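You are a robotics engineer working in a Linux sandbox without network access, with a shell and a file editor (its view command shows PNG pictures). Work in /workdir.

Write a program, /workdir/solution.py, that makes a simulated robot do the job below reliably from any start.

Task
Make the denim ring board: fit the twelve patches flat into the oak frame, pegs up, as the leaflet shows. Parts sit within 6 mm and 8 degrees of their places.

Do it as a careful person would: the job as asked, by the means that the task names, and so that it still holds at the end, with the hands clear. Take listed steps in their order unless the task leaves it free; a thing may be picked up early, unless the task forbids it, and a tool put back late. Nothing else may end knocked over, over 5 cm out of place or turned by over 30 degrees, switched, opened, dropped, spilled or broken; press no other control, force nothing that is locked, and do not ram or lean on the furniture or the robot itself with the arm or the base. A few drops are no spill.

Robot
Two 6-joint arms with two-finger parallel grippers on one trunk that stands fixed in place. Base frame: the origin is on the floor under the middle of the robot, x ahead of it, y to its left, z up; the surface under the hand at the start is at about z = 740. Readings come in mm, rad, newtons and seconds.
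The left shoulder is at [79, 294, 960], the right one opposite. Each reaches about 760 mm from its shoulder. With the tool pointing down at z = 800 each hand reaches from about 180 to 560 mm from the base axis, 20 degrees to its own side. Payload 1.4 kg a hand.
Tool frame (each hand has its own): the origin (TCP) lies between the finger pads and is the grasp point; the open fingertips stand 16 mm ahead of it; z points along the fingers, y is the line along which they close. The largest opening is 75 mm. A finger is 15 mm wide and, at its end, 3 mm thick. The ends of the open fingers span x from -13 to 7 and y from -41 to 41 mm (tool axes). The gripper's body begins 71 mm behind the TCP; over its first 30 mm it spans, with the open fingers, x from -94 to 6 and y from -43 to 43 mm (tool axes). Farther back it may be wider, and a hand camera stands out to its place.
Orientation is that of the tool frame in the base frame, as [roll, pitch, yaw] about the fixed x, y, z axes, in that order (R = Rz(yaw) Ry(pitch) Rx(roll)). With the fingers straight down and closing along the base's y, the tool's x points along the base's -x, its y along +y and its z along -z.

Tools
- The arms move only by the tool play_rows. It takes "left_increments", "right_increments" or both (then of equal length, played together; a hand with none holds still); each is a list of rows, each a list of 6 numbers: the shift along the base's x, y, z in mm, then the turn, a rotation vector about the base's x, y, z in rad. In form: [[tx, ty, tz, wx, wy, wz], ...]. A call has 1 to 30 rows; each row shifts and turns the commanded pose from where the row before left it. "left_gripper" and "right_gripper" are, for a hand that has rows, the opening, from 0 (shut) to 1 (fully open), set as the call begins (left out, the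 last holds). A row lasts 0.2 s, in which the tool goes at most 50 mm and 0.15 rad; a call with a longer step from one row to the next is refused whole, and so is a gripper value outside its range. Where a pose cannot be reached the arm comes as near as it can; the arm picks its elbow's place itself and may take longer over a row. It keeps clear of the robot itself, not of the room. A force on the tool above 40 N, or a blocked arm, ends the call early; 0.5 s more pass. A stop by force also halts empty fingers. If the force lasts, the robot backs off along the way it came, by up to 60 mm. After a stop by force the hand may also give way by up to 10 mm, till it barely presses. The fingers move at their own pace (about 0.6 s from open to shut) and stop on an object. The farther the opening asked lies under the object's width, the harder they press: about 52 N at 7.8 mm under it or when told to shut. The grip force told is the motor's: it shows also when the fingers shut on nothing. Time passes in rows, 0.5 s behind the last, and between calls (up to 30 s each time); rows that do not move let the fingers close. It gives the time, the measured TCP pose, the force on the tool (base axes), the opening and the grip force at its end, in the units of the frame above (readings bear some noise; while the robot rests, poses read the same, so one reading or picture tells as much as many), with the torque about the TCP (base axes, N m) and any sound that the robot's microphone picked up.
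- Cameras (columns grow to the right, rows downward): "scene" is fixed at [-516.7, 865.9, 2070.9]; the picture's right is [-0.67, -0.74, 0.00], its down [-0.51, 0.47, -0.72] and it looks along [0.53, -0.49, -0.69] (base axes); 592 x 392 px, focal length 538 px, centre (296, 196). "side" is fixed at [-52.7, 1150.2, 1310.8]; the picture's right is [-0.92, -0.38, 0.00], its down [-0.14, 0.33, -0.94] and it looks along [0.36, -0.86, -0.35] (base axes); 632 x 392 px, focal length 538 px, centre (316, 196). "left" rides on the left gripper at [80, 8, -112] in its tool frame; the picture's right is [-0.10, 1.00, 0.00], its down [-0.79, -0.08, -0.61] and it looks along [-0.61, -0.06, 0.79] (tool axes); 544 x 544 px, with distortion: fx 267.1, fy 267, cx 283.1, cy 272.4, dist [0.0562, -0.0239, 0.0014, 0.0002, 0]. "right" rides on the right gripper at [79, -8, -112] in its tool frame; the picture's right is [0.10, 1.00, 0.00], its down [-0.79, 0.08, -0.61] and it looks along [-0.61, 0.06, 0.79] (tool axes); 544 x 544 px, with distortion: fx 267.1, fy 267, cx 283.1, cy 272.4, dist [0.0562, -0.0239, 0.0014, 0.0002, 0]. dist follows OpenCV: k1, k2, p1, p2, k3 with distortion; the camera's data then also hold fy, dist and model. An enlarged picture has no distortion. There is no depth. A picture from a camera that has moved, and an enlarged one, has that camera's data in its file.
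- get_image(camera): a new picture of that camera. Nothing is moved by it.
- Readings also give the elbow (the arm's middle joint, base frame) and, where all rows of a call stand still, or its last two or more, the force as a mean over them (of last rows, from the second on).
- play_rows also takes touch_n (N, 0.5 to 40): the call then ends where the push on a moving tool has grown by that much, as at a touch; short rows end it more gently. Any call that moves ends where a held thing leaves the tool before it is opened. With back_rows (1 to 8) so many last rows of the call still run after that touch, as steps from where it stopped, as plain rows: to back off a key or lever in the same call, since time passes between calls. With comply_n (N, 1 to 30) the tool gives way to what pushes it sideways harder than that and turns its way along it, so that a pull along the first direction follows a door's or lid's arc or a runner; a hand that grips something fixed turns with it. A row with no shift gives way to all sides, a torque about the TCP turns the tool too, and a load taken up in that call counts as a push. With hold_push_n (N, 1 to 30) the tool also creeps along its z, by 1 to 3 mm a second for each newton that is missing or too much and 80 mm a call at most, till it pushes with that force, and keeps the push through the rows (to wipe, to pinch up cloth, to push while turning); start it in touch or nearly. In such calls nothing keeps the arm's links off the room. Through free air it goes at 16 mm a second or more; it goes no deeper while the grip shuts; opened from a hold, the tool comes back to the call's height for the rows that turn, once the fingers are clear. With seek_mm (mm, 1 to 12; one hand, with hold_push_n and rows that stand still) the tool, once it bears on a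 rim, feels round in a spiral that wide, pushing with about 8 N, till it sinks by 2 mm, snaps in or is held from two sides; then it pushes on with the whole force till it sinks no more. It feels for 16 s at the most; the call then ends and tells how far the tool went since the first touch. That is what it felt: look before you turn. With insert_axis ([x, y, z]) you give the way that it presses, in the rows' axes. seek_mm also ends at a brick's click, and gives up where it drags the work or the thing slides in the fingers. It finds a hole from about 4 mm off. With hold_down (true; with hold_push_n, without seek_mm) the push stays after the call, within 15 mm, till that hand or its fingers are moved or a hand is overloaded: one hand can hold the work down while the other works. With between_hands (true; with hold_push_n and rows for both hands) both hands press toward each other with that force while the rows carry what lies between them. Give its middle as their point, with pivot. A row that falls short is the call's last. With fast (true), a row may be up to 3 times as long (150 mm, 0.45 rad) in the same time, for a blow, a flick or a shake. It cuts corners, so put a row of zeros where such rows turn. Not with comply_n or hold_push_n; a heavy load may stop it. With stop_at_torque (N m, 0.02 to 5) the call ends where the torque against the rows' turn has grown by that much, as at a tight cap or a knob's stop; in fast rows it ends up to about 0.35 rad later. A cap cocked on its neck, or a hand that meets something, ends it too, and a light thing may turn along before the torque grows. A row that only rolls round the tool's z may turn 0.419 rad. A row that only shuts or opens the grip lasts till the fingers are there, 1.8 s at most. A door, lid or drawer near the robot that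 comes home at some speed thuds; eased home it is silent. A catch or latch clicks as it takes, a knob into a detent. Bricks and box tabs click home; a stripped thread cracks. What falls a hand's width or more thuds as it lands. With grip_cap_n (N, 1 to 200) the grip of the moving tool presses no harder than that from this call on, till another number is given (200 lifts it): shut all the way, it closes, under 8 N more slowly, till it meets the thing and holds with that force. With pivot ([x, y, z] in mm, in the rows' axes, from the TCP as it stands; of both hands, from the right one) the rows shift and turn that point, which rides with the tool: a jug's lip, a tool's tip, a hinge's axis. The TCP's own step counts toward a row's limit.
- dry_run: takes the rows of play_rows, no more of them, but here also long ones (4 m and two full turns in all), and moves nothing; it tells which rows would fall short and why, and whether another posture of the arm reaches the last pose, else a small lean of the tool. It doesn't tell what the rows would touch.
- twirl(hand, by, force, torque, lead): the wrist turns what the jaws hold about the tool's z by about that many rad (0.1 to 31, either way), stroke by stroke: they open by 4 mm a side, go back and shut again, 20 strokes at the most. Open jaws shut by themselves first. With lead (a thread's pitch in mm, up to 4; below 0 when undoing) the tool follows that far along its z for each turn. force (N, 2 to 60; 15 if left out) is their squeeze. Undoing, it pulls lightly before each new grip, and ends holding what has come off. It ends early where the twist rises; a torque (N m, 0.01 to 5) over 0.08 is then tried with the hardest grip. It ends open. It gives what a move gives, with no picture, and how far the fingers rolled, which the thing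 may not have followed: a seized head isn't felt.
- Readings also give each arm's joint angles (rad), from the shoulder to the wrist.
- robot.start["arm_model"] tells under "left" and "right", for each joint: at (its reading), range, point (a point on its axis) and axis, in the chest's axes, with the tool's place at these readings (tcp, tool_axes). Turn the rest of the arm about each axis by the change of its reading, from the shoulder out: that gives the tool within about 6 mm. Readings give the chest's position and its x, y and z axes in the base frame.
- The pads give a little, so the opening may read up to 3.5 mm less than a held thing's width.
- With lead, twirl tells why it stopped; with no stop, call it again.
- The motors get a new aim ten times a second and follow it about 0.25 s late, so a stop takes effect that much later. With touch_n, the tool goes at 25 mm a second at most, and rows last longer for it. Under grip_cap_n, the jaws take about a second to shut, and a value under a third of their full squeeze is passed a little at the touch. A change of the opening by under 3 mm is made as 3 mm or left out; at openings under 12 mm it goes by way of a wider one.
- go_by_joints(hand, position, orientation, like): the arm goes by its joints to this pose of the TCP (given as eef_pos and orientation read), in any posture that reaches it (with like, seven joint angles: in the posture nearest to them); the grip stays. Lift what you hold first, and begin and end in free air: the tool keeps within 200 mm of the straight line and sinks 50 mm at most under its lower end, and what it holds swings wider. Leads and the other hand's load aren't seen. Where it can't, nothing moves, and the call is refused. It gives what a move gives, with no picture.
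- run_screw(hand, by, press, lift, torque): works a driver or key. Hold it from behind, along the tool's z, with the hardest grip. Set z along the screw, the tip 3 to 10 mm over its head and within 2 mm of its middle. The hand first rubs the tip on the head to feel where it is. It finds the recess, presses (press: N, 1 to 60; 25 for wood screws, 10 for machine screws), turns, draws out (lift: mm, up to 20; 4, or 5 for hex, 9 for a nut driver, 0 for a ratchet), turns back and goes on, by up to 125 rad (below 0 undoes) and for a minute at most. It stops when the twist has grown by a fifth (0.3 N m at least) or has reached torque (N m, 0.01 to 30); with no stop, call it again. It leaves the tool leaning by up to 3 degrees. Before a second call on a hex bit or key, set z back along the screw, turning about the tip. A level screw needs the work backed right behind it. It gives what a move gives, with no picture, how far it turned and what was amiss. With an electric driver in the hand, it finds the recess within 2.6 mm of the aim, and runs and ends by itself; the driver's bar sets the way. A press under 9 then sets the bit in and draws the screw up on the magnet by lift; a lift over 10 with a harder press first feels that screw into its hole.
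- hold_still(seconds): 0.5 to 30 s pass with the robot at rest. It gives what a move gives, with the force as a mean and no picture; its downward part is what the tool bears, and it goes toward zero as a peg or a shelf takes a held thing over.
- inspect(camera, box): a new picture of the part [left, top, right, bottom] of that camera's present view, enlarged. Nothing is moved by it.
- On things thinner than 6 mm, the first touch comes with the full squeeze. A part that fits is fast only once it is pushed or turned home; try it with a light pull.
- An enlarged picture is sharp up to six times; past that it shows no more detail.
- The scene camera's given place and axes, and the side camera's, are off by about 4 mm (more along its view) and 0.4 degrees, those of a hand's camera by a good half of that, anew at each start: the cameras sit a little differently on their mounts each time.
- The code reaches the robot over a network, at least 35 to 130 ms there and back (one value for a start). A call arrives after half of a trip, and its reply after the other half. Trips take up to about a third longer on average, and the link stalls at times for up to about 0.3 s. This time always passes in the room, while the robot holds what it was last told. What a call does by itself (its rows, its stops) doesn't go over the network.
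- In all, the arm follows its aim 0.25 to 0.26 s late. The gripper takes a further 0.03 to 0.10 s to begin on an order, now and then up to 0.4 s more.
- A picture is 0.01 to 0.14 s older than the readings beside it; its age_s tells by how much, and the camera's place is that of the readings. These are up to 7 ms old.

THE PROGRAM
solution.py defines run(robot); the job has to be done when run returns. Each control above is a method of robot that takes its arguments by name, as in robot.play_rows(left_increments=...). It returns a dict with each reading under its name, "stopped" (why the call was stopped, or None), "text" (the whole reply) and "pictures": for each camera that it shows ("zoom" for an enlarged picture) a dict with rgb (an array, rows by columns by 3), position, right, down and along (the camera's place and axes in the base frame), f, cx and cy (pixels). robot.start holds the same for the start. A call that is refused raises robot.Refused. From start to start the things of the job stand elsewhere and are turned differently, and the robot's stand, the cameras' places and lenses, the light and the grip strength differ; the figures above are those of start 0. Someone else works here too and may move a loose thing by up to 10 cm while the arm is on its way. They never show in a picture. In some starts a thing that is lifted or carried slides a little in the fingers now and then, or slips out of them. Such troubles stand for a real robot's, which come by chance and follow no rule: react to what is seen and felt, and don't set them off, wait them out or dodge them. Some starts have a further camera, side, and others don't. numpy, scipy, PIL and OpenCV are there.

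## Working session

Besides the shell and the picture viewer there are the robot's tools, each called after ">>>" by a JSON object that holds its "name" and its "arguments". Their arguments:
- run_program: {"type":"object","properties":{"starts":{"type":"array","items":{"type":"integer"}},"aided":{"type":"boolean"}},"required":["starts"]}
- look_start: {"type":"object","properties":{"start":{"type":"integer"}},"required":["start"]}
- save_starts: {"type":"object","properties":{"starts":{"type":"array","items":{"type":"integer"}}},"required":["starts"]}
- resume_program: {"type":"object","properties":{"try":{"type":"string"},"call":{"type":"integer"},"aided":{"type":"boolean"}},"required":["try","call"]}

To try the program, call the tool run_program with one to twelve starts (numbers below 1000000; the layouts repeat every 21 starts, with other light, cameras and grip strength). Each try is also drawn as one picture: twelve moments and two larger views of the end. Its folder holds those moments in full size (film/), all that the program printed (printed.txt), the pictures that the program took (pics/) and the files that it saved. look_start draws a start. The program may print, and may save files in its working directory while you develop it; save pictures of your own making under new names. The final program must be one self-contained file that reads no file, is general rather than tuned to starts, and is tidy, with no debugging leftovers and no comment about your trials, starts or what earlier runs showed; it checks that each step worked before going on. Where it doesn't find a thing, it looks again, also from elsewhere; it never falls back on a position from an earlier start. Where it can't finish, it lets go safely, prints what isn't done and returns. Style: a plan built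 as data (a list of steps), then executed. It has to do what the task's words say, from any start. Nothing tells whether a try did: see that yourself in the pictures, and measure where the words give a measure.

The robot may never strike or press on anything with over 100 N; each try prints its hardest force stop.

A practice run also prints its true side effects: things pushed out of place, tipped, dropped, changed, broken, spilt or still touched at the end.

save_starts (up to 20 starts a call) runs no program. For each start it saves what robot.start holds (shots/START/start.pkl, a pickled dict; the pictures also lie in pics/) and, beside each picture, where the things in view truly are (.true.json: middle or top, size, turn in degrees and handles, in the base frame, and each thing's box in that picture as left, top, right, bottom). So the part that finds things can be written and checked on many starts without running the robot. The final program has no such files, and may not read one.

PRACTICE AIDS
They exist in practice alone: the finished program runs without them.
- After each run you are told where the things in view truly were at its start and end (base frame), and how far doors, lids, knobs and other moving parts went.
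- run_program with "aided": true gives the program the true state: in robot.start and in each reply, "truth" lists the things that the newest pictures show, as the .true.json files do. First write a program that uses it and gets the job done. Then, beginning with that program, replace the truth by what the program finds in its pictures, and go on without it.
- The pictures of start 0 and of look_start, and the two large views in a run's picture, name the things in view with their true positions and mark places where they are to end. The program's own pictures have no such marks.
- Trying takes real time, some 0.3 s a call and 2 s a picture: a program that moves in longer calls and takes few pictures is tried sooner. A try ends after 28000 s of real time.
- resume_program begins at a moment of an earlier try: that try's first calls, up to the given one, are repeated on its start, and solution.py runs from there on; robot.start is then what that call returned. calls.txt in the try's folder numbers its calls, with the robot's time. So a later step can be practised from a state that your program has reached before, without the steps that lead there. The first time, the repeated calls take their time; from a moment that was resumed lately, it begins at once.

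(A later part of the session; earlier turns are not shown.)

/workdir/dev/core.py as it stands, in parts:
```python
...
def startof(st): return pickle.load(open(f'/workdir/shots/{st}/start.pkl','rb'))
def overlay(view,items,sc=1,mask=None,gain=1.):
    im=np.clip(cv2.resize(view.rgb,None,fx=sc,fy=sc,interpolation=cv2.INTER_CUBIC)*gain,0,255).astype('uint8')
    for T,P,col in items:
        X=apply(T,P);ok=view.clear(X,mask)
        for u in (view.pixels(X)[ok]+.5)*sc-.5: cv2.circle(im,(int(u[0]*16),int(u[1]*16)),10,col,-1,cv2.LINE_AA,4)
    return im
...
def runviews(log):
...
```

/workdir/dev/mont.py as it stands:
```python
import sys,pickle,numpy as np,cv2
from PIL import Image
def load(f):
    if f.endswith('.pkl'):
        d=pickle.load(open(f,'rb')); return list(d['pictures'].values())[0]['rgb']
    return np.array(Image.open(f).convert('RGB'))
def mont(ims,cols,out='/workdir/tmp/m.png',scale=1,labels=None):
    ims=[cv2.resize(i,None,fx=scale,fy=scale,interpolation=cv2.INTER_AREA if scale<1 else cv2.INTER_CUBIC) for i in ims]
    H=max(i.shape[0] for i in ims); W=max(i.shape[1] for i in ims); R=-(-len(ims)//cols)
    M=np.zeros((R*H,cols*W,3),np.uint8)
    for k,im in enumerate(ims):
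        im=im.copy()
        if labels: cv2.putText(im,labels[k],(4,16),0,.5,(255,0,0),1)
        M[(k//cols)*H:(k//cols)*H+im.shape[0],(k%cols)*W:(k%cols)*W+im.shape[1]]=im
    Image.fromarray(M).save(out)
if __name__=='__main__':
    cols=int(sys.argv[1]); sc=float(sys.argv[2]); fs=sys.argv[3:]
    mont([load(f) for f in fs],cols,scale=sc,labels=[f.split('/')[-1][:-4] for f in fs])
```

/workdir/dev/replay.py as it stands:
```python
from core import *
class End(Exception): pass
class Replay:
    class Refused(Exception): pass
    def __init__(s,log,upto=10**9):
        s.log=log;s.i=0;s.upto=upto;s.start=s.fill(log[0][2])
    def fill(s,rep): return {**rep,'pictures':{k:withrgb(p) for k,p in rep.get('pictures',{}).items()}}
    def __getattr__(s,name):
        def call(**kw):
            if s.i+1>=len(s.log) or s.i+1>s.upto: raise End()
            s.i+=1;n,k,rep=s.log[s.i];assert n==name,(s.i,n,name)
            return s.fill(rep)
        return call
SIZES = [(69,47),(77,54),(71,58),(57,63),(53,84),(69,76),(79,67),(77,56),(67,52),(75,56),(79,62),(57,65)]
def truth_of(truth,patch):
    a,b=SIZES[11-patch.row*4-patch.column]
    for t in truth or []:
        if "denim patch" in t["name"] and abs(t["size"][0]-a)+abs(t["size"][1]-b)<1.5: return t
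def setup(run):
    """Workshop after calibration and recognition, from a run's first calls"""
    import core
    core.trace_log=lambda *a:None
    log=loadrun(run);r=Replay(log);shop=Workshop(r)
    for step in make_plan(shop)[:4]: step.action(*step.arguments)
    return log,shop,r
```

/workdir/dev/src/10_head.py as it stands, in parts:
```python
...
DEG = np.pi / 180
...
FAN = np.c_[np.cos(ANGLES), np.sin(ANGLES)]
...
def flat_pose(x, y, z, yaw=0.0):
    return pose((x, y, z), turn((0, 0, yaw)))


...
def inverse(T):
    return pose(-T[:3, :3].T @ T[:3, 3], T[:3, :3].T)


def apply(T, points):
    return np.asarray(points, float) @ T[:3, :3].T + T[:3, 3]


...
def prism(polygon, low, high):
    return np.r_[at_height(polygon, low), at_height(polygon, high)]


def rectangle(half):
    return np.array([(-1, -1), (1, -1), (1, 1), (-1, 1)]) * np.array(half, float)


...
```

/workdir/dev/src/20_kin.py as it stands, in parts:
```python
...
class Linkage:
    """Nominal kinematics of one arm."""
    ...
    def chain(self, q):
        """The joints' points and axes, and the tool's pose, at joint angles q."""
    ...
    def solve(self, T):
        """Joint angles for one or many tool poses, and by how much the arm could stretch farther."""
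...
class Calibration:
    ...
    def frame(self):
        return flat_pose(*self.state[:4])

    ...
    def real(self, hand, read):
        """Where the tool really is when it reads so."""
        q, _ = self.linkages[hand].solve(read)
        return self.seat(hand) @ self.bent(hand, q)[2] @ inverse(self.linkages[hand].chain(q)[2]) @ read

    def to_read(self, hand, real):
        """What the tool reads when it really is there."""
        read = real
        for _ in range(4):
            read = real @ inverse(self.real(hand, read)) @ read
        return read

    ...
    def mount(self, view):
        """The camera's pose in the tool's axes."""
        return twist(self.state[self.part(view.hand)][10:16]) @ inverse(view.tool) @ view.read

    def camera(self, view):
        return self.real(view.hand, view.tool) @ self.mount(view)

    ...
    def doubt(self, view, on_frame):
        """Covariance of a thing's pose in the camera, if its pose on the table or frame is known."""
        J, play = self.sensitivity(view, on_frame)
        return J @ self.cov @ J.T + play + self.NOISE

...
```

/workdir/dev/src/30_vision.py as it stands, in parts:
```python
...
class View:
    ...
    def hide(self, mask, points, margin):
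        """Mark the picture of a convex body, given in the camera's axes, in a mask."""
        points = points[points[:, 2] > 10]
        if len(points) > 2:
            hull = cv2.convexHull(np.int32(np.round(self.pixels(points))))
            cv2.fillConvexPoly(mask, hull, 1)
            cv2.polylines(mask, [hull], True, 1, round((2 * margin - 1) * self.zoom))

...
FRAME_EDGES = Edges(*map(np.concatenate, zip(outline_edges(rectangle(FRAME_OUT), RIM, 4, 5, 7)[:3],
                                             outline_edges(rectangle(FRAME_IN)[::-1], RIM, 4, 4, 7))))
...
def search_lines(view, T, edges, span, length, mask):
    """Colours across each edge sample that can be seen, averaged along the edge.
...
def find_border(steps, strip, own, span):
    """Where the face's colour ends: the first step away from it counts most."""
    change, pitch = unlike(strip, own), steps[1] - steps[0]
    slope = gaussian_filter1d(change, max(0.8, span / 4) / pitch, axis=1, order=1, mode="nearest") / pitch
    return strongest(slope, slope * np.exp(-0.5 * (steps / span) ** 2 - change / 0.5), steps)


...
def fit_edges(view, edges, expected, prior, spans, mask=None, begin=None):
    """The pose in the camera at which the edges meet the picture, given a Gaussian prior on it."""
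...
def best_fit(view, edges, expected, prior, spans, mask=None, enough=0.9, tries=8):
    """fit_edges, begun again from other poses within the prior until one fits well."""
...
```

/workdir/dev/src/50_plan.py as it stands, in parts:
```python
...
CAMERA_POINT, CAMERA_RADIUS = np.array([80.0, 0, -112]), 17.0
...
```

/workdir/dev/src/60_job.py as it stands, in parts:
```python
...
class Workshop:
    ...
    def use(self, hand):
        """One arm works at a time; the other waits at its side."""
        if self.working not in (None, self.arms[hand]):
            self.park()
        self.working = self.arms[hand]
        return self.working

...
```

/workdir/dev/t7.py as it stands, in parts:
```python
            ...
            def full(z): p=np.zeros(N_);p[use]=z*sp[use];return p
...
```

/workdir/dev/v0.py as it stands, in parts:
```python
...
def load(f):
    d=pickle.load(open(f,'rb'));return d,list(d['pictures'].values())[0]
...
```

```bash
cd /workdir/dev; cat > t20.py <<'EOF'
from replay import *
import re,collections
D=pickle.load(open('/workdir/runs/011_start9/dry.pk','rb'))
print(D[0][2]);C=collections.Counter(re.sub(r'[-\d.]+','N',d[2]['text'])[:260] for d in D)
for k,v in C.most_common(5): print(v,k)
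for d in D:
    if 'short' in d[2]['text'] and len(d[2]['text'])>150: print(d[1],d[2]);break
EOF
python3 t20.py
```

```text
{'stopped': None, 'text': 'left hand would fall short: row 17, 18 (row 17: joint 4 at its end (1 is at the shoulder); short by 6.0 mm and 0.035 rad; another posture of the arm reaches the last pose)', 'left hand would fall short': 'row 17, 18 (row 17: joint 4 at its end (1 is at the shoulder); short by 6.0 mm and 0.035 rad; another posture of the arm reaches the last pose)'}
356 every row is in reach
48 left hand would fall short: row N (row N: the arm would meet the robot's body; short by N mm and N rad; no clear posture reaches the last pose from here; it does with the tool turned by [N, N, N] rad about the base axes)
5 left hand would fall short: row N (row N: the arm can't take that pose from this posture; short by N mm and N rad; another posture of the arm reaches the last pose)
5 left hand would fall short: row N (row N: joint N at its end (N is at the shoulder); short by N mm and N rad; another posture of the arm reaches the last pose)
2 left hand would fall short: row N, N (row N: joint N at its end (N is at the shoulder); short by N mm and N rad; another posture of the arm reaches the last pose)
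19 {'stopped': None, 'text': 'left hand would fall short: row 17, 18 (row 17: joint 4 at its end (1 is at the shoulder); short by 6.0 mm and 0.035 rad; another posture of the arm reaches the last pose)', 'left hand would fall short': 'row 17, 18 (row 17: joint 4 at its end (1 is at the shoulder); short by 6.0 mm and 0.035 rad; another posture of the arm reaches the last pose)'}
```

```bash
cd /workdir/dev; cat > t20.py <<'EOF'
from replay import *
D=pickle.load(open('/workdir/runs/011_start9/dry.pk','rb'));L=Linkage('left',startof(9))
import matplotlib;matplotlib.use('Agg');import matplotlib.pyplot as plt
fig,ax=plt.subplots(2,3,figsize=(15,9))
for T,n,r in D:
    t=r['text'];bad='body' in t;q,_=L.solve(T);P,_,_=L.chain(q)
    if not bad and t!='every row is in reach': continue
    for k,p in enumerate((apply(T,CAMERA_POINT),P[3],apply(T,(-94,0,-85)))):
        ax[0,k].plot(p[1],p[0],'r.' if bad else 'g.',ms=7 if bad else 3);ax[1,k].plot(p[0],p[2],'r.' if bad else 'g.',ms=7 if bad else 3)
for k,n in enumerate(('camera','wrist','palm')): ax[0,k].set_title(n+' x over y');ax[1,k].set_title('z over x')
plt.tight_layout();plt.savefig('/workdir/tmp/m.png',dpi=80)
EOF
python3 t20.py
```

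```text
Traceback (most recent call last):
  File "/workdir/dev/t20.py", line 3, in <module>
    import matplotlib;matplotlib.use('Agg');import matplotlib.pyplot as plt
    ^^^^^^^^^^^^^^^^^
ModuleNotFoundError: No module named 'matplotlib'
```

View /workdir/tmp/m.png

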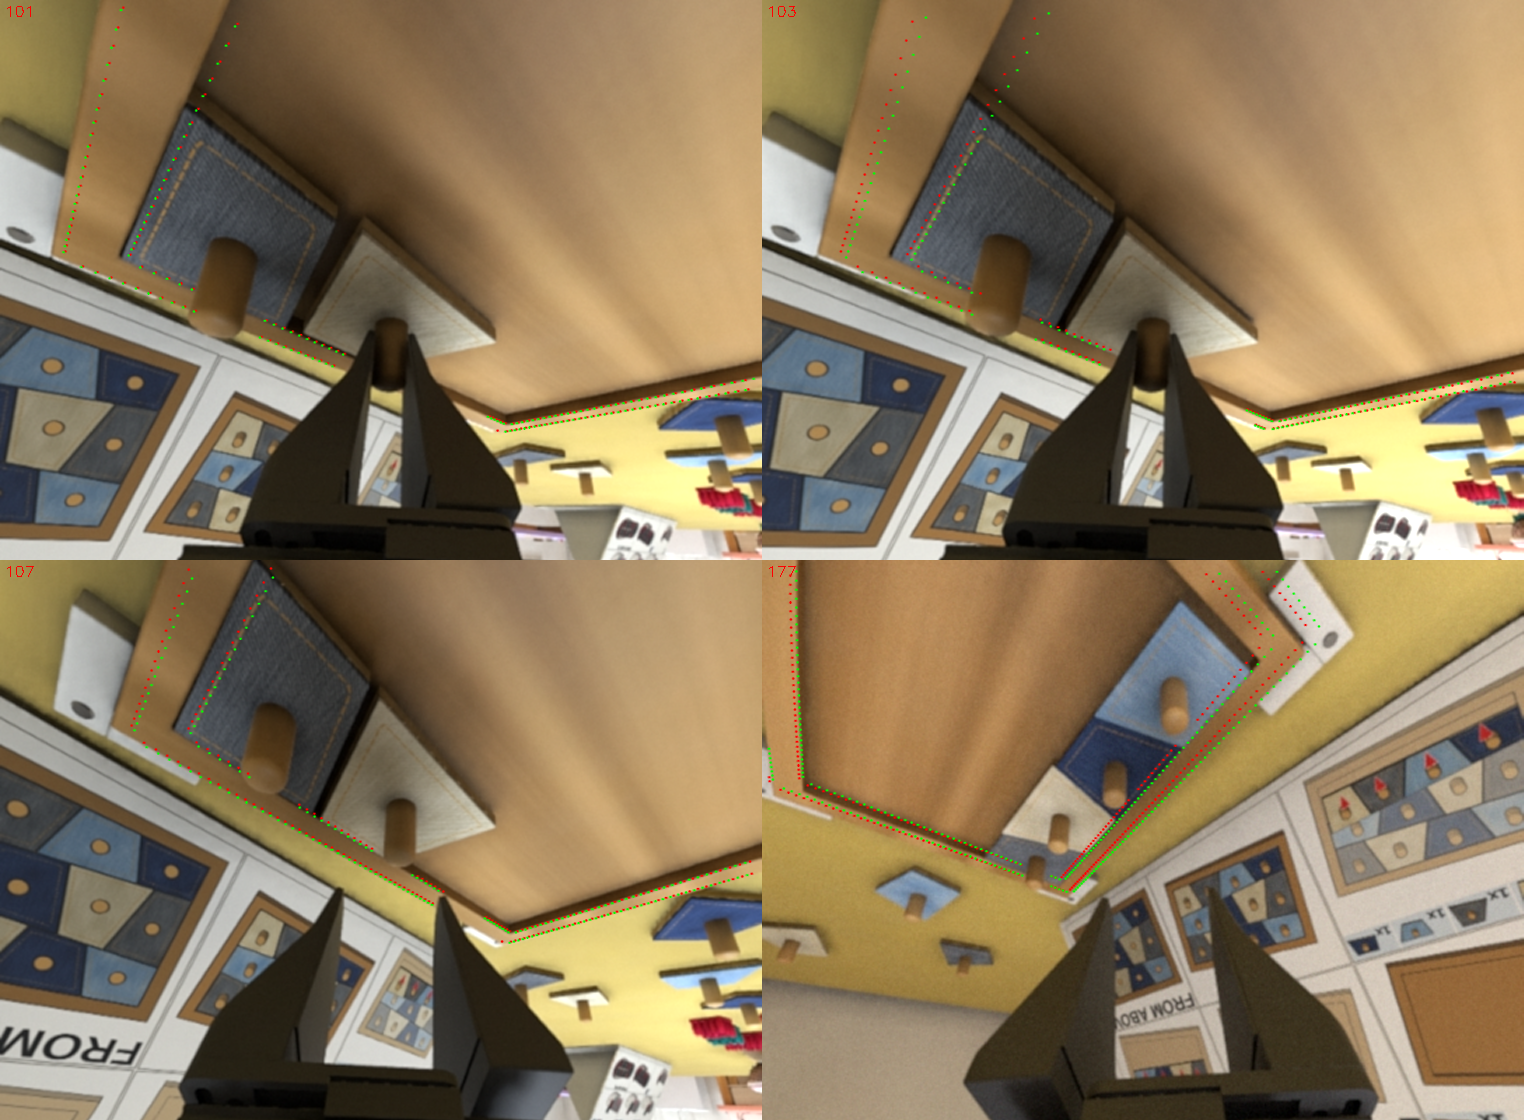

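```bash
cd /workdir/dev; cat > t20.py <<'EOF'
from replay import *
D=pickle.load(open('/workdir/runs/011_start9/dry.pk','rb'));L=Linkage('left',startof(9))
R=[]
for T,n,r in D:
    t=r['text'];bad='body' in t;q,_=L.solve(T);P,_,_=L.chain(q)
    if not bad and t!='every row is in reach': continue
    R.append((bad,T,P))
bad=np.array([r[0] for r in R]);cam=np.array([apply(r[1],CAMERA_POINT) for r in R]);W=np.array([r[2][3] for r in R]);W2=np.array([r[2][4] for r in R])
im=np.full((500,1400,3),255,np.uint8)
for k,(P,ax) in enumerate(((cam,2),(W,2),(W2,2))):
    for p,b in zip(P,bad):
        if p[0]<300: cv2.circle(im,(int(k*460+(p[0]-0)*1.5),int((1100-p[ax])*1.5)),3,(255,0,0) if b else (0,160,0) if abs(p[1])<380 else (0,0,255),-1)
    for x in (100,200): cv2.line(im,(k*460+int(x*1.5),0),(k*460+int(x*1.5),500),(180,180,180))
for z in (800,900,1000): cv2.line(im,(0,int((1100-z)*1.5)),(1400,int((1100-z)*1.5)),(180,180,180))
Image.fromarray(im).save('/workdir/tmp/m.png')
print(np.sort(cam[bad][:,1]).round())
EOF
python3 t20.py
```

```text
[-182. -177. -151. -119. -107. -101.  -96.  -65.  -35.  -31.  -26.    5.   33.   48.   52.   63.   65.   74.   85.   94.  116.  120.  128.  138.  143.  143.  153.  154.  157.  179.  184.  203.  223.
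  234.  236.  241.  258.  261.  276.  281.  286.  289.  316.  327.  331.  332.  363.  367.  367.  402.  420.]
```

View /workdir/tmp/m.png

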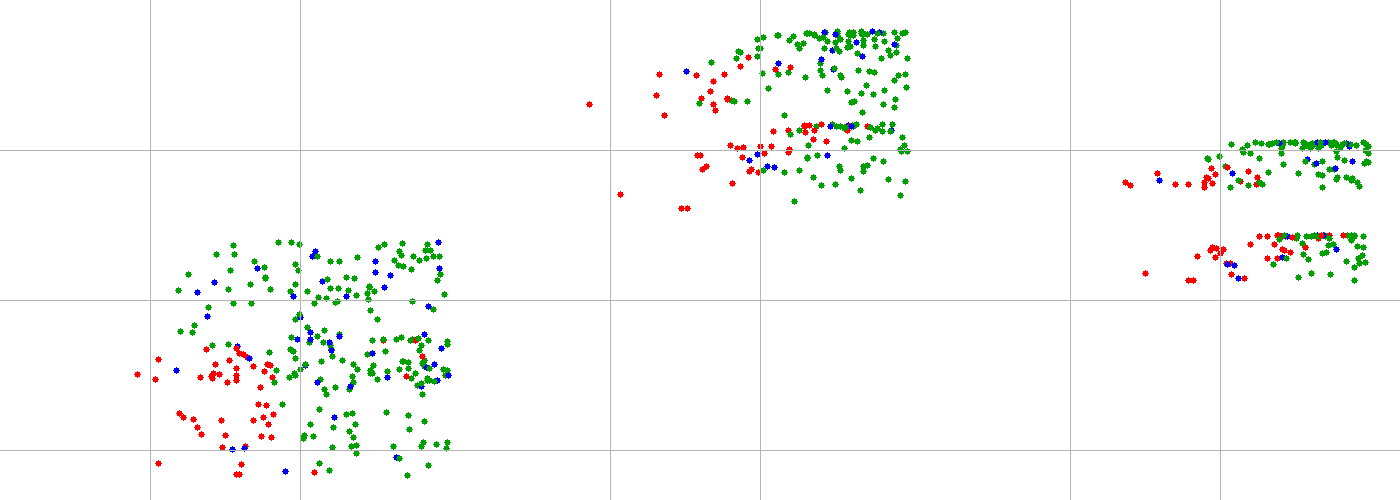

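```bash
cd /workdir/dev; cat > t21.py <<'EOF'
from replay import *
import core,sys,time
run=sys.argv[1]
log,shop,r=setup(run);cal=shop.calibration
V={v.call:v for v in runviews(log)}
calls=[(int(l.split()[0]),l.split()[1]) for l in open(f'/workdir/runs/{run}/trace.txt') if l.split()[1] in('sight','seat')]
for c,k in calls:
    v=V[c];cam=cal.camera(v);exp=inverse(cam)@cal.frame;prior=cal.doubt(v,True)
    mask=v.blind.copy()
    for t in v.truth:
        if 'denim' in t['name']:
            T=inverse(cam)@flat_pose(*t['centre'][:2],t['foot_top_z'][0],t['yaw']*DEG);v.hide(mask,apply(T,prism(12*FAN[::9],9,37)),3)
            if t['foot_top_z'][0]>753: v.hide(mask,apply(T,prism(rectangle(np.array(t['size'][:2])/2),0,9)),3)
    s=f'{c} {k:5}'
    for spans in ((3,2,2),(6,4,2,2),(14,9,5,3,2)):
        f=fit_edges(v,FRAME_EDGES,exp,prior*4,spans,mask);tool=cal.frame@inverse(f.pose)@inverse(cal.mount(v))
        s+=' | %.2f %3d %s'%(f.share,f.count,(tool-cal.real(v.hand,v.tool))[:3,3].round(1))
    print(s)
EOF
python3 t21.py 010_start9
```

```text
61 sight | 0.95 158 [ 0.3 -1.   0.7] | 0.95 158 [ 0.3 -1.   0.7] | 0.95 158 [ 0.3 -1.   0.7]
63 sight | 0.89 166 [ 0.7 -0.7  0.8] | 0.89 166 [ 0.7 -0.7  0.7] | 0.89 166 [ 0.7 -0.7  0.7]
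66 sight | 0.88 172 [ 0.7 -0.7  0.6] | 0.88 172 [ 0.7 -0.7  0.6] | 0.88 172 [ 0.7 -0.7  0.6]
68 sight | 0.87 169 [0.8 0.2 0. ] | 0.87 169 [0.8 0.2 0. ] | 0.87 169 [0.8 0.2 0. ]
72 seat  | 0.97 209 [ 0.4 -1.5  0.4] | 0.97 209 [ 0.4 -1.5  0.4] | 0.97 209 [ 0.4 -1.5  0.4]
96 sight | 0.78 116 [-0.2 -0.5  0.2] | 0.96 139 [ 1.1  1.7 -1.2] | 0.96 139 [ 1.1  1.7 -1.2]
98 sight | 0.71  99 [-0.6  0.5  0.3] | 0.71  99 [-0.6  0.5  0.3] | 0.90 121 [ 0.7  2.9 -0.9]
101 sight | 0.67  95 [-1.2  0.   0.3] | 0.67  94 [-1.1  1.   0.2] | 0.90 127 [ 1.1  2.4 -1.2]
103 sight | 0.67  97 [-1.7 -0.   0.2] | 0.73 106 [-2.4 -1.9  0.8] | 0.73 107 [-2.4 -1.9  0.8]
107 seat  | 0.78 136 [-1.1  1.  -0.3] | 0.80 142 [-2.  -1.6  0.8] | 0.93 162 [ 0.8  4.3 -2.1]
120 sight | 0.93 111 [ 0.3  0.7 -1.6] | 0.93 111 [ 0.3  0.7 -1.6] | 0.93 111 [ 0.3  0.7 -1.6]
122 sight | 0.88 108 [-0.2 -0.7 -1.9] | 0.88 108 [-0.2 -0.7 -1.9] | 0.88 108 [-0.2 -0.7 -1.9]
124 sight | 0.88 106 [ 0.5  0.6 -1.7] | 0.88 106 [ 0.5  0.6 -1.7] | 0.88 106 [ 0.5  0.6 -1.7]
127 sight | 0.88 106 [ 0.3  0.3 -1.7] | 0.88 105 [ 0.3  0.3 -1.7] | 0.88 106 [ 0.3  0.3 -1.7]
129 sight | 0.67  76 [-3.6  1.1  1.2] | 0.84  92 [ 0.   1.6 -1.8] | 0.83  91 [ 0.   1.6 -1.8]
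133 seat  | 0.37  67 [-2.4  0.1  0.6] | 0.92 164 [ 0.1  1.2 -3. ] | 0.92 164 [ 0.   1.2 -3. ]
160 sight | 0.25  51 [-1.7 -0.1  3. ] | 0.56 115 [-1.8  2.5  3.2] | 0.52 112 [-0.8  7.4 -2.3]
162 sight | 0.69 111 [ 0.5  0.5 -1.3] | 0.68 108 [ 0.5  0.6 -1.3] | 0.77 129 [ 0.2  0.8 -1.2]
164 sight | 0.80 133 [ 1.4 -0.3 -1.7] | 0.80 134 [ 1.4 -0.3 -1.7] | 0.82 137 [ 1.4 -0.3 -1.7]
166 sight | 0.71 120 [ 0.5  0.1 -2.5] | 0.69 117 [ 0.5  0.1 -2.5] | 0.73 124 [ 0.5  0.2 -2.5]
168 sight | 0.72 116 [ 0.3  0.7 -2.1] | 0.72 116 [ 0.3  0.8 -2.1] | 0.75 120 [ 0.3  0.8 -2.1]
171 sight | 0.73 114 [ 0.9 -0.1 -2.5] | 0.74 115 [ 0.9 -0.1 -2.5] | 0.74 115 [ 1.  -0.1 -2.6]
173 sight | 0.48  77 [ 3.  -1.7 -2.1] | 0.75 112 [-1.1 -2.1 -2.8] | 0.75 112 [-1.1 -2.1 -2.8]
177 seat  | 0.37  95 [-0.9  0.1  2.7] | 0.68 175 [-2.  -4.5 -4.5] | 0.68 175 [-2.  -4.4 -4.5]
```

```bash
cd /workdir/dev; cat > t21.py <<'EOF'
from replay import *
import core,sys,time
run=sys.argv[1]
log,shop,r=setup(run);cal=shop.calibration
V={v.call:v for v in runviews(log)}
calls=[(int(l.split()[0]),l.split()[1]) for l in open(f'/workdir/runs/{run}/trace.txt') if l.split()[1] in('sight','seat')]
cal.PLAY=np.array([.3,.15,.15,.3,.3,.3])*DEG;ims=[];lab=[]
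for c,k in calls:
    v=V[c];cam=cal.camera(v);exp=inverse(cam)@cal.frame;prior=cal.doubt(v,True)
    mask=v.blind.copy()
    for t in v.truth:
        if 'denim' in t['name']:
            T=inverse(cam)@flat_pose(*t['centre'][:2],t['foot_top_z'][0],t['yaw']*DEG);v.hide(mask,apply(T,prism(12*FAN[::9],9,37)),3)
            if t['foot_top_z'][0]>753: v.hide(mask,apply(T,prism(rectangle(np.array(t['size'][:2])/2),0,9)),3)
    s=f'{c} {k:5}'
    for tries in (1,4,25):
        f=best_fit(v,FRAME_EDGES,exp,prior,(10,6,3,2,2),mask,1,tries);tool=cal.frame@inverse(f.pose)@inverse(cal.mount(v))
        s+=' | %.2f %3d %s'%(f.share,f.count,(tool-cal.real(v.hand,v.tool))[:3,3].round(1))
    L=cal.linkages[v.hand];dq=(L.solve(cal.to_read(v.hand,tool))[0]-L.solve(v.tool)[0])/DEG
    print(s,dq,np.array(v.last[v.hand+'_contact_force']))
    if c in (129,160,166,177):
        pts,cen,acr,steps,strip,own=search_lines(v,f.pose,FRAME_EDGES,2,2,mask);fo,ct=find_border(steps,strip,own,2);g=(abs(fo)<.8)&(ct>.012)
        ims.append(overlay(v,[(f.pose,pts[g],(0,255,0)),(f.pose,pts[~g],(255,0,0))],1.4,gain=1.2)[:480]);lab.append(str(c))
mont(ims,2,labels=lab)
EOF
python3 t21.py 010_start9
```

```text
61 sight | 0.95 158 [ 0.4 -1.   0.7] | 0.95 158 [ 0.4 -1.   0.7] | 0.95 158 [ 0.4 -1.   0.7] [-0.11 -0.06 -0.04  0.09 -0.02 -0.06] [-2.2 -0.7  0.4]
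63 sight | 0.89 166 [ 0.6 -0.7  0.7] | 0.89 166 [ 0.6 -0.7  0.7] | 0.89 166 [ 0.6 -0.7  0.7] [-0.08 -0.04 -0.08  0.07  0.02 -0.02] [0.1 0.2 0.3]
66 sight | 0.88 173 [ 0.6 -0.8  0.6] | 0.88 173 [ 0.6 -0.8  0.6] | 0.88 173 [ 0.6 -0.8  0.6] [-0.12 -0.04 -0.03  0.   -0.1  -0.05] [ 0.6 -0.6  0.2]
68 sight | 0.85 167 [0.6 0.1 0.1] | 0.85 167 [0.6 0.1 0.1] | 0.85 167 [0.6 0.1 0.1] [-0.09  0.03 -0.02 -0.16 -0.26  0.1 ] [2.8 1.4 1.1]
72 seat  | 0.97 209 [ 0.4 -1.4  0.4] | 0.97 209 [ 0.4 -1.4  0.4] | 0.97 209 [ 0.4 -1.4  0.4] [-0.17 -0.04 -0.03  0.08 -0.02  0.07] [-0.7  0.1 -1.5]
96 sight | 0.96 139 [ 0.9  1.7 -1.1] | 0.96 139 [ 0.9  1.7 -1.1] | 0.96 139 [ 0.9  1.7 -1.1] [ 0.17  0.27 -0.19 -0.3   0.2   0.1 ] [ 1.2  1.  -0.2]
98 sight | 0.91 123 [ 0.2  2.9 -0.7] | 0.91 123 [ 0.2  2.9 -0.7] | 0.91 123 [ 0.2  2.9 -0.7] [ 0.29  0.29 -0.35 -0.13  0.16  0.12] [ 0.3 -0.2  0.4]
101 sight | 0.84 119 [ 0.2  2.4 -0.8] | 0.84 119 [ 0.2  2.4 -0.8] | 0.84 119 [ 0.2  2.4 -0.8] [ 0.22  0.3  -0.35 -0.08 -0.03 -0.19] [-2.4 -0.9  1. ]
103 sight | 0.73 108 [-1.6 -1.9  0.5] | 0.76 108 [ 0.   4.1 -1.2] | 0.84 119 [ 0.2  3.9 -1.4] [ 0.3   0.43 -0.45 -0.23 -0.17 -0.03] [5.6 1.8 2.5]
107 seat  | 0.82 147 [-1.5 -1.6  0.6] | 0.92 161 [ 0.1  4.4 -1.9] | 0.93 162 [ 0.1  4.4 -1.9] [ 0.45  0.54 -0.57 -0.15  0.2   0.1 ] [ 6.3  3.1 -2.3]
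120 sight | 0.92 110 [-0.1  0.6 -1.4] | 0.92 110 [-0.1  0.6 -1.4] | 0.92 110 [-0.1  0.6 -1.4] [-0.06  0.19 -0.08  0.09 -0.11 -0.26] [-10.    5.6  -0.2]
122 sight | 0.88 107 [-0.6 -0.8 -1.8] | 0.88 107 [-0.6 -0.8 -1.8] | 0.89 108 [-0.6 -0.8 -1.8] [ 0.08  0.3  -0.23  0.11 -0.12 -0.21] [ 0.  -0.1  1.2]
124 sight | 0.88 107 [ 0.2  0.5 -1.6] | 0.88 107 [ 0.2  0.5 -1.6] | 0.88 107 [ 0.2  0.5 -1.6] [-0.09  0.25 -0.14  0.03 -0.21 -0.25] [0.5 0.  1.2]
127 sight | 0.87 105 [-0.1  0.3 -1.6] | 0.87 105 [-0.1  0.3 -1.6] | 0.88 106 [-0.1  0.3 -1.6] [-0.05  0.3  -0.26  0.17 -0.18 -0.32] [-4.2  2.3  1.2]
129 sight | 0.83  90 [-0.3  1.6 -1.7] | 0.83  90 [-0.3  1.6 -1.7] | 0.83  91 [-0.4  1.6 -1.7] [-0.13  0.25 -0.21  0.34 -0.13 -0.32] [ 4.8 -1.9  3.3]
133 seat  | 0.92 164 [-0.3  1.1 -2.8] | 0.92 164 [-0.3  1.1 -2.8] | 0.92 164 [-0.3  1.1 -2.8] [-0.09  0.3  -0.04  0.07 -0.12 -0.26] [ 9.8 -4.9 -1.3]
160 sight | 0.53 114 [-1.4  2.2 -2.9] | 0.59 123 [-1.7 -0.4 -3. ] | 0.90 199 [-2.1  3.4 -4.3] [-0.18 -0.67  2.14 -0.46  0.12 -0.12] [ 0.6 -1.2 -1.8]
162 sight | 0.72 121 [-0.2  1.2 -0.8] | 0.75 124 [-0.2  1.1 -0.9] | 0.75 123 [ 0.   0.8 -1. ] [-0.07  0.09  0.04  0.   -0.02 -0.25] [ 2.7 -0.4  1.1]
164 sight | 0.77 129 [ 0.7 -0.1 -1. ] | 0.77 129 [ 0.7 -0.1 -1. ] | 0.78 130 [ 0.7 -0.1 -1. ] [-0.03  0.18 -0.09 -0.15 -0.08 -0.19] [ 9.1 -3.   0.4]
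166 sight | 0.71 120 [-0.2  0.6 -1.7] | 0.71 120 [-0.2  0.6 -1.7] | 0.72 123 [-0.2  0.5 -1.8] [-0.03  0.15  0.11 -0.12 -0.02 -0.22] [ 4.  -1.8  0.8]
168 sight | 0.77 124 [-0.2  1.  -1.7] | 0.77 125 [-0.2  1.  -1.7] | 0.78 126 [-0.2  1.1 -1.6] [-0.09  0.13  0.1  -0.02 -0.05 -0.32] [ 0.2 -0.1  0.8]
171 sight | 0.74 116 [ 0.3  0.2 -1.9] | 0.74 116 [ 0.3  0.2 -1.9] | 0.74 116 [ 0.3  0.2 -1.9] [-0.05  0.19  0.08 -0.24 -0.15 -0.32] [0.1 0.3 0.6]
173 sight | 0.76 114 [-1.7 -1.9 -2.4] | 0.76 114 [-1.7 -1.9 -2.4] | 0.76 114 [-1.7 -1.9 -2.4] [ 0.26  0.22  0.05 -0.02 -0.04 -0.26] [11.9 -5.2  1. ]
177 seat  | 0.68 174 [-2.2 -4.4 -4.5] | 0.68 174 [-2.2 -4.4 -4.5] | 0.85 227 [-2.   3.6 -4.1] [-0.17 -1.25  3.25 -1.14  0.25 -0.09] [-3.6  1.3 -0.8]
```

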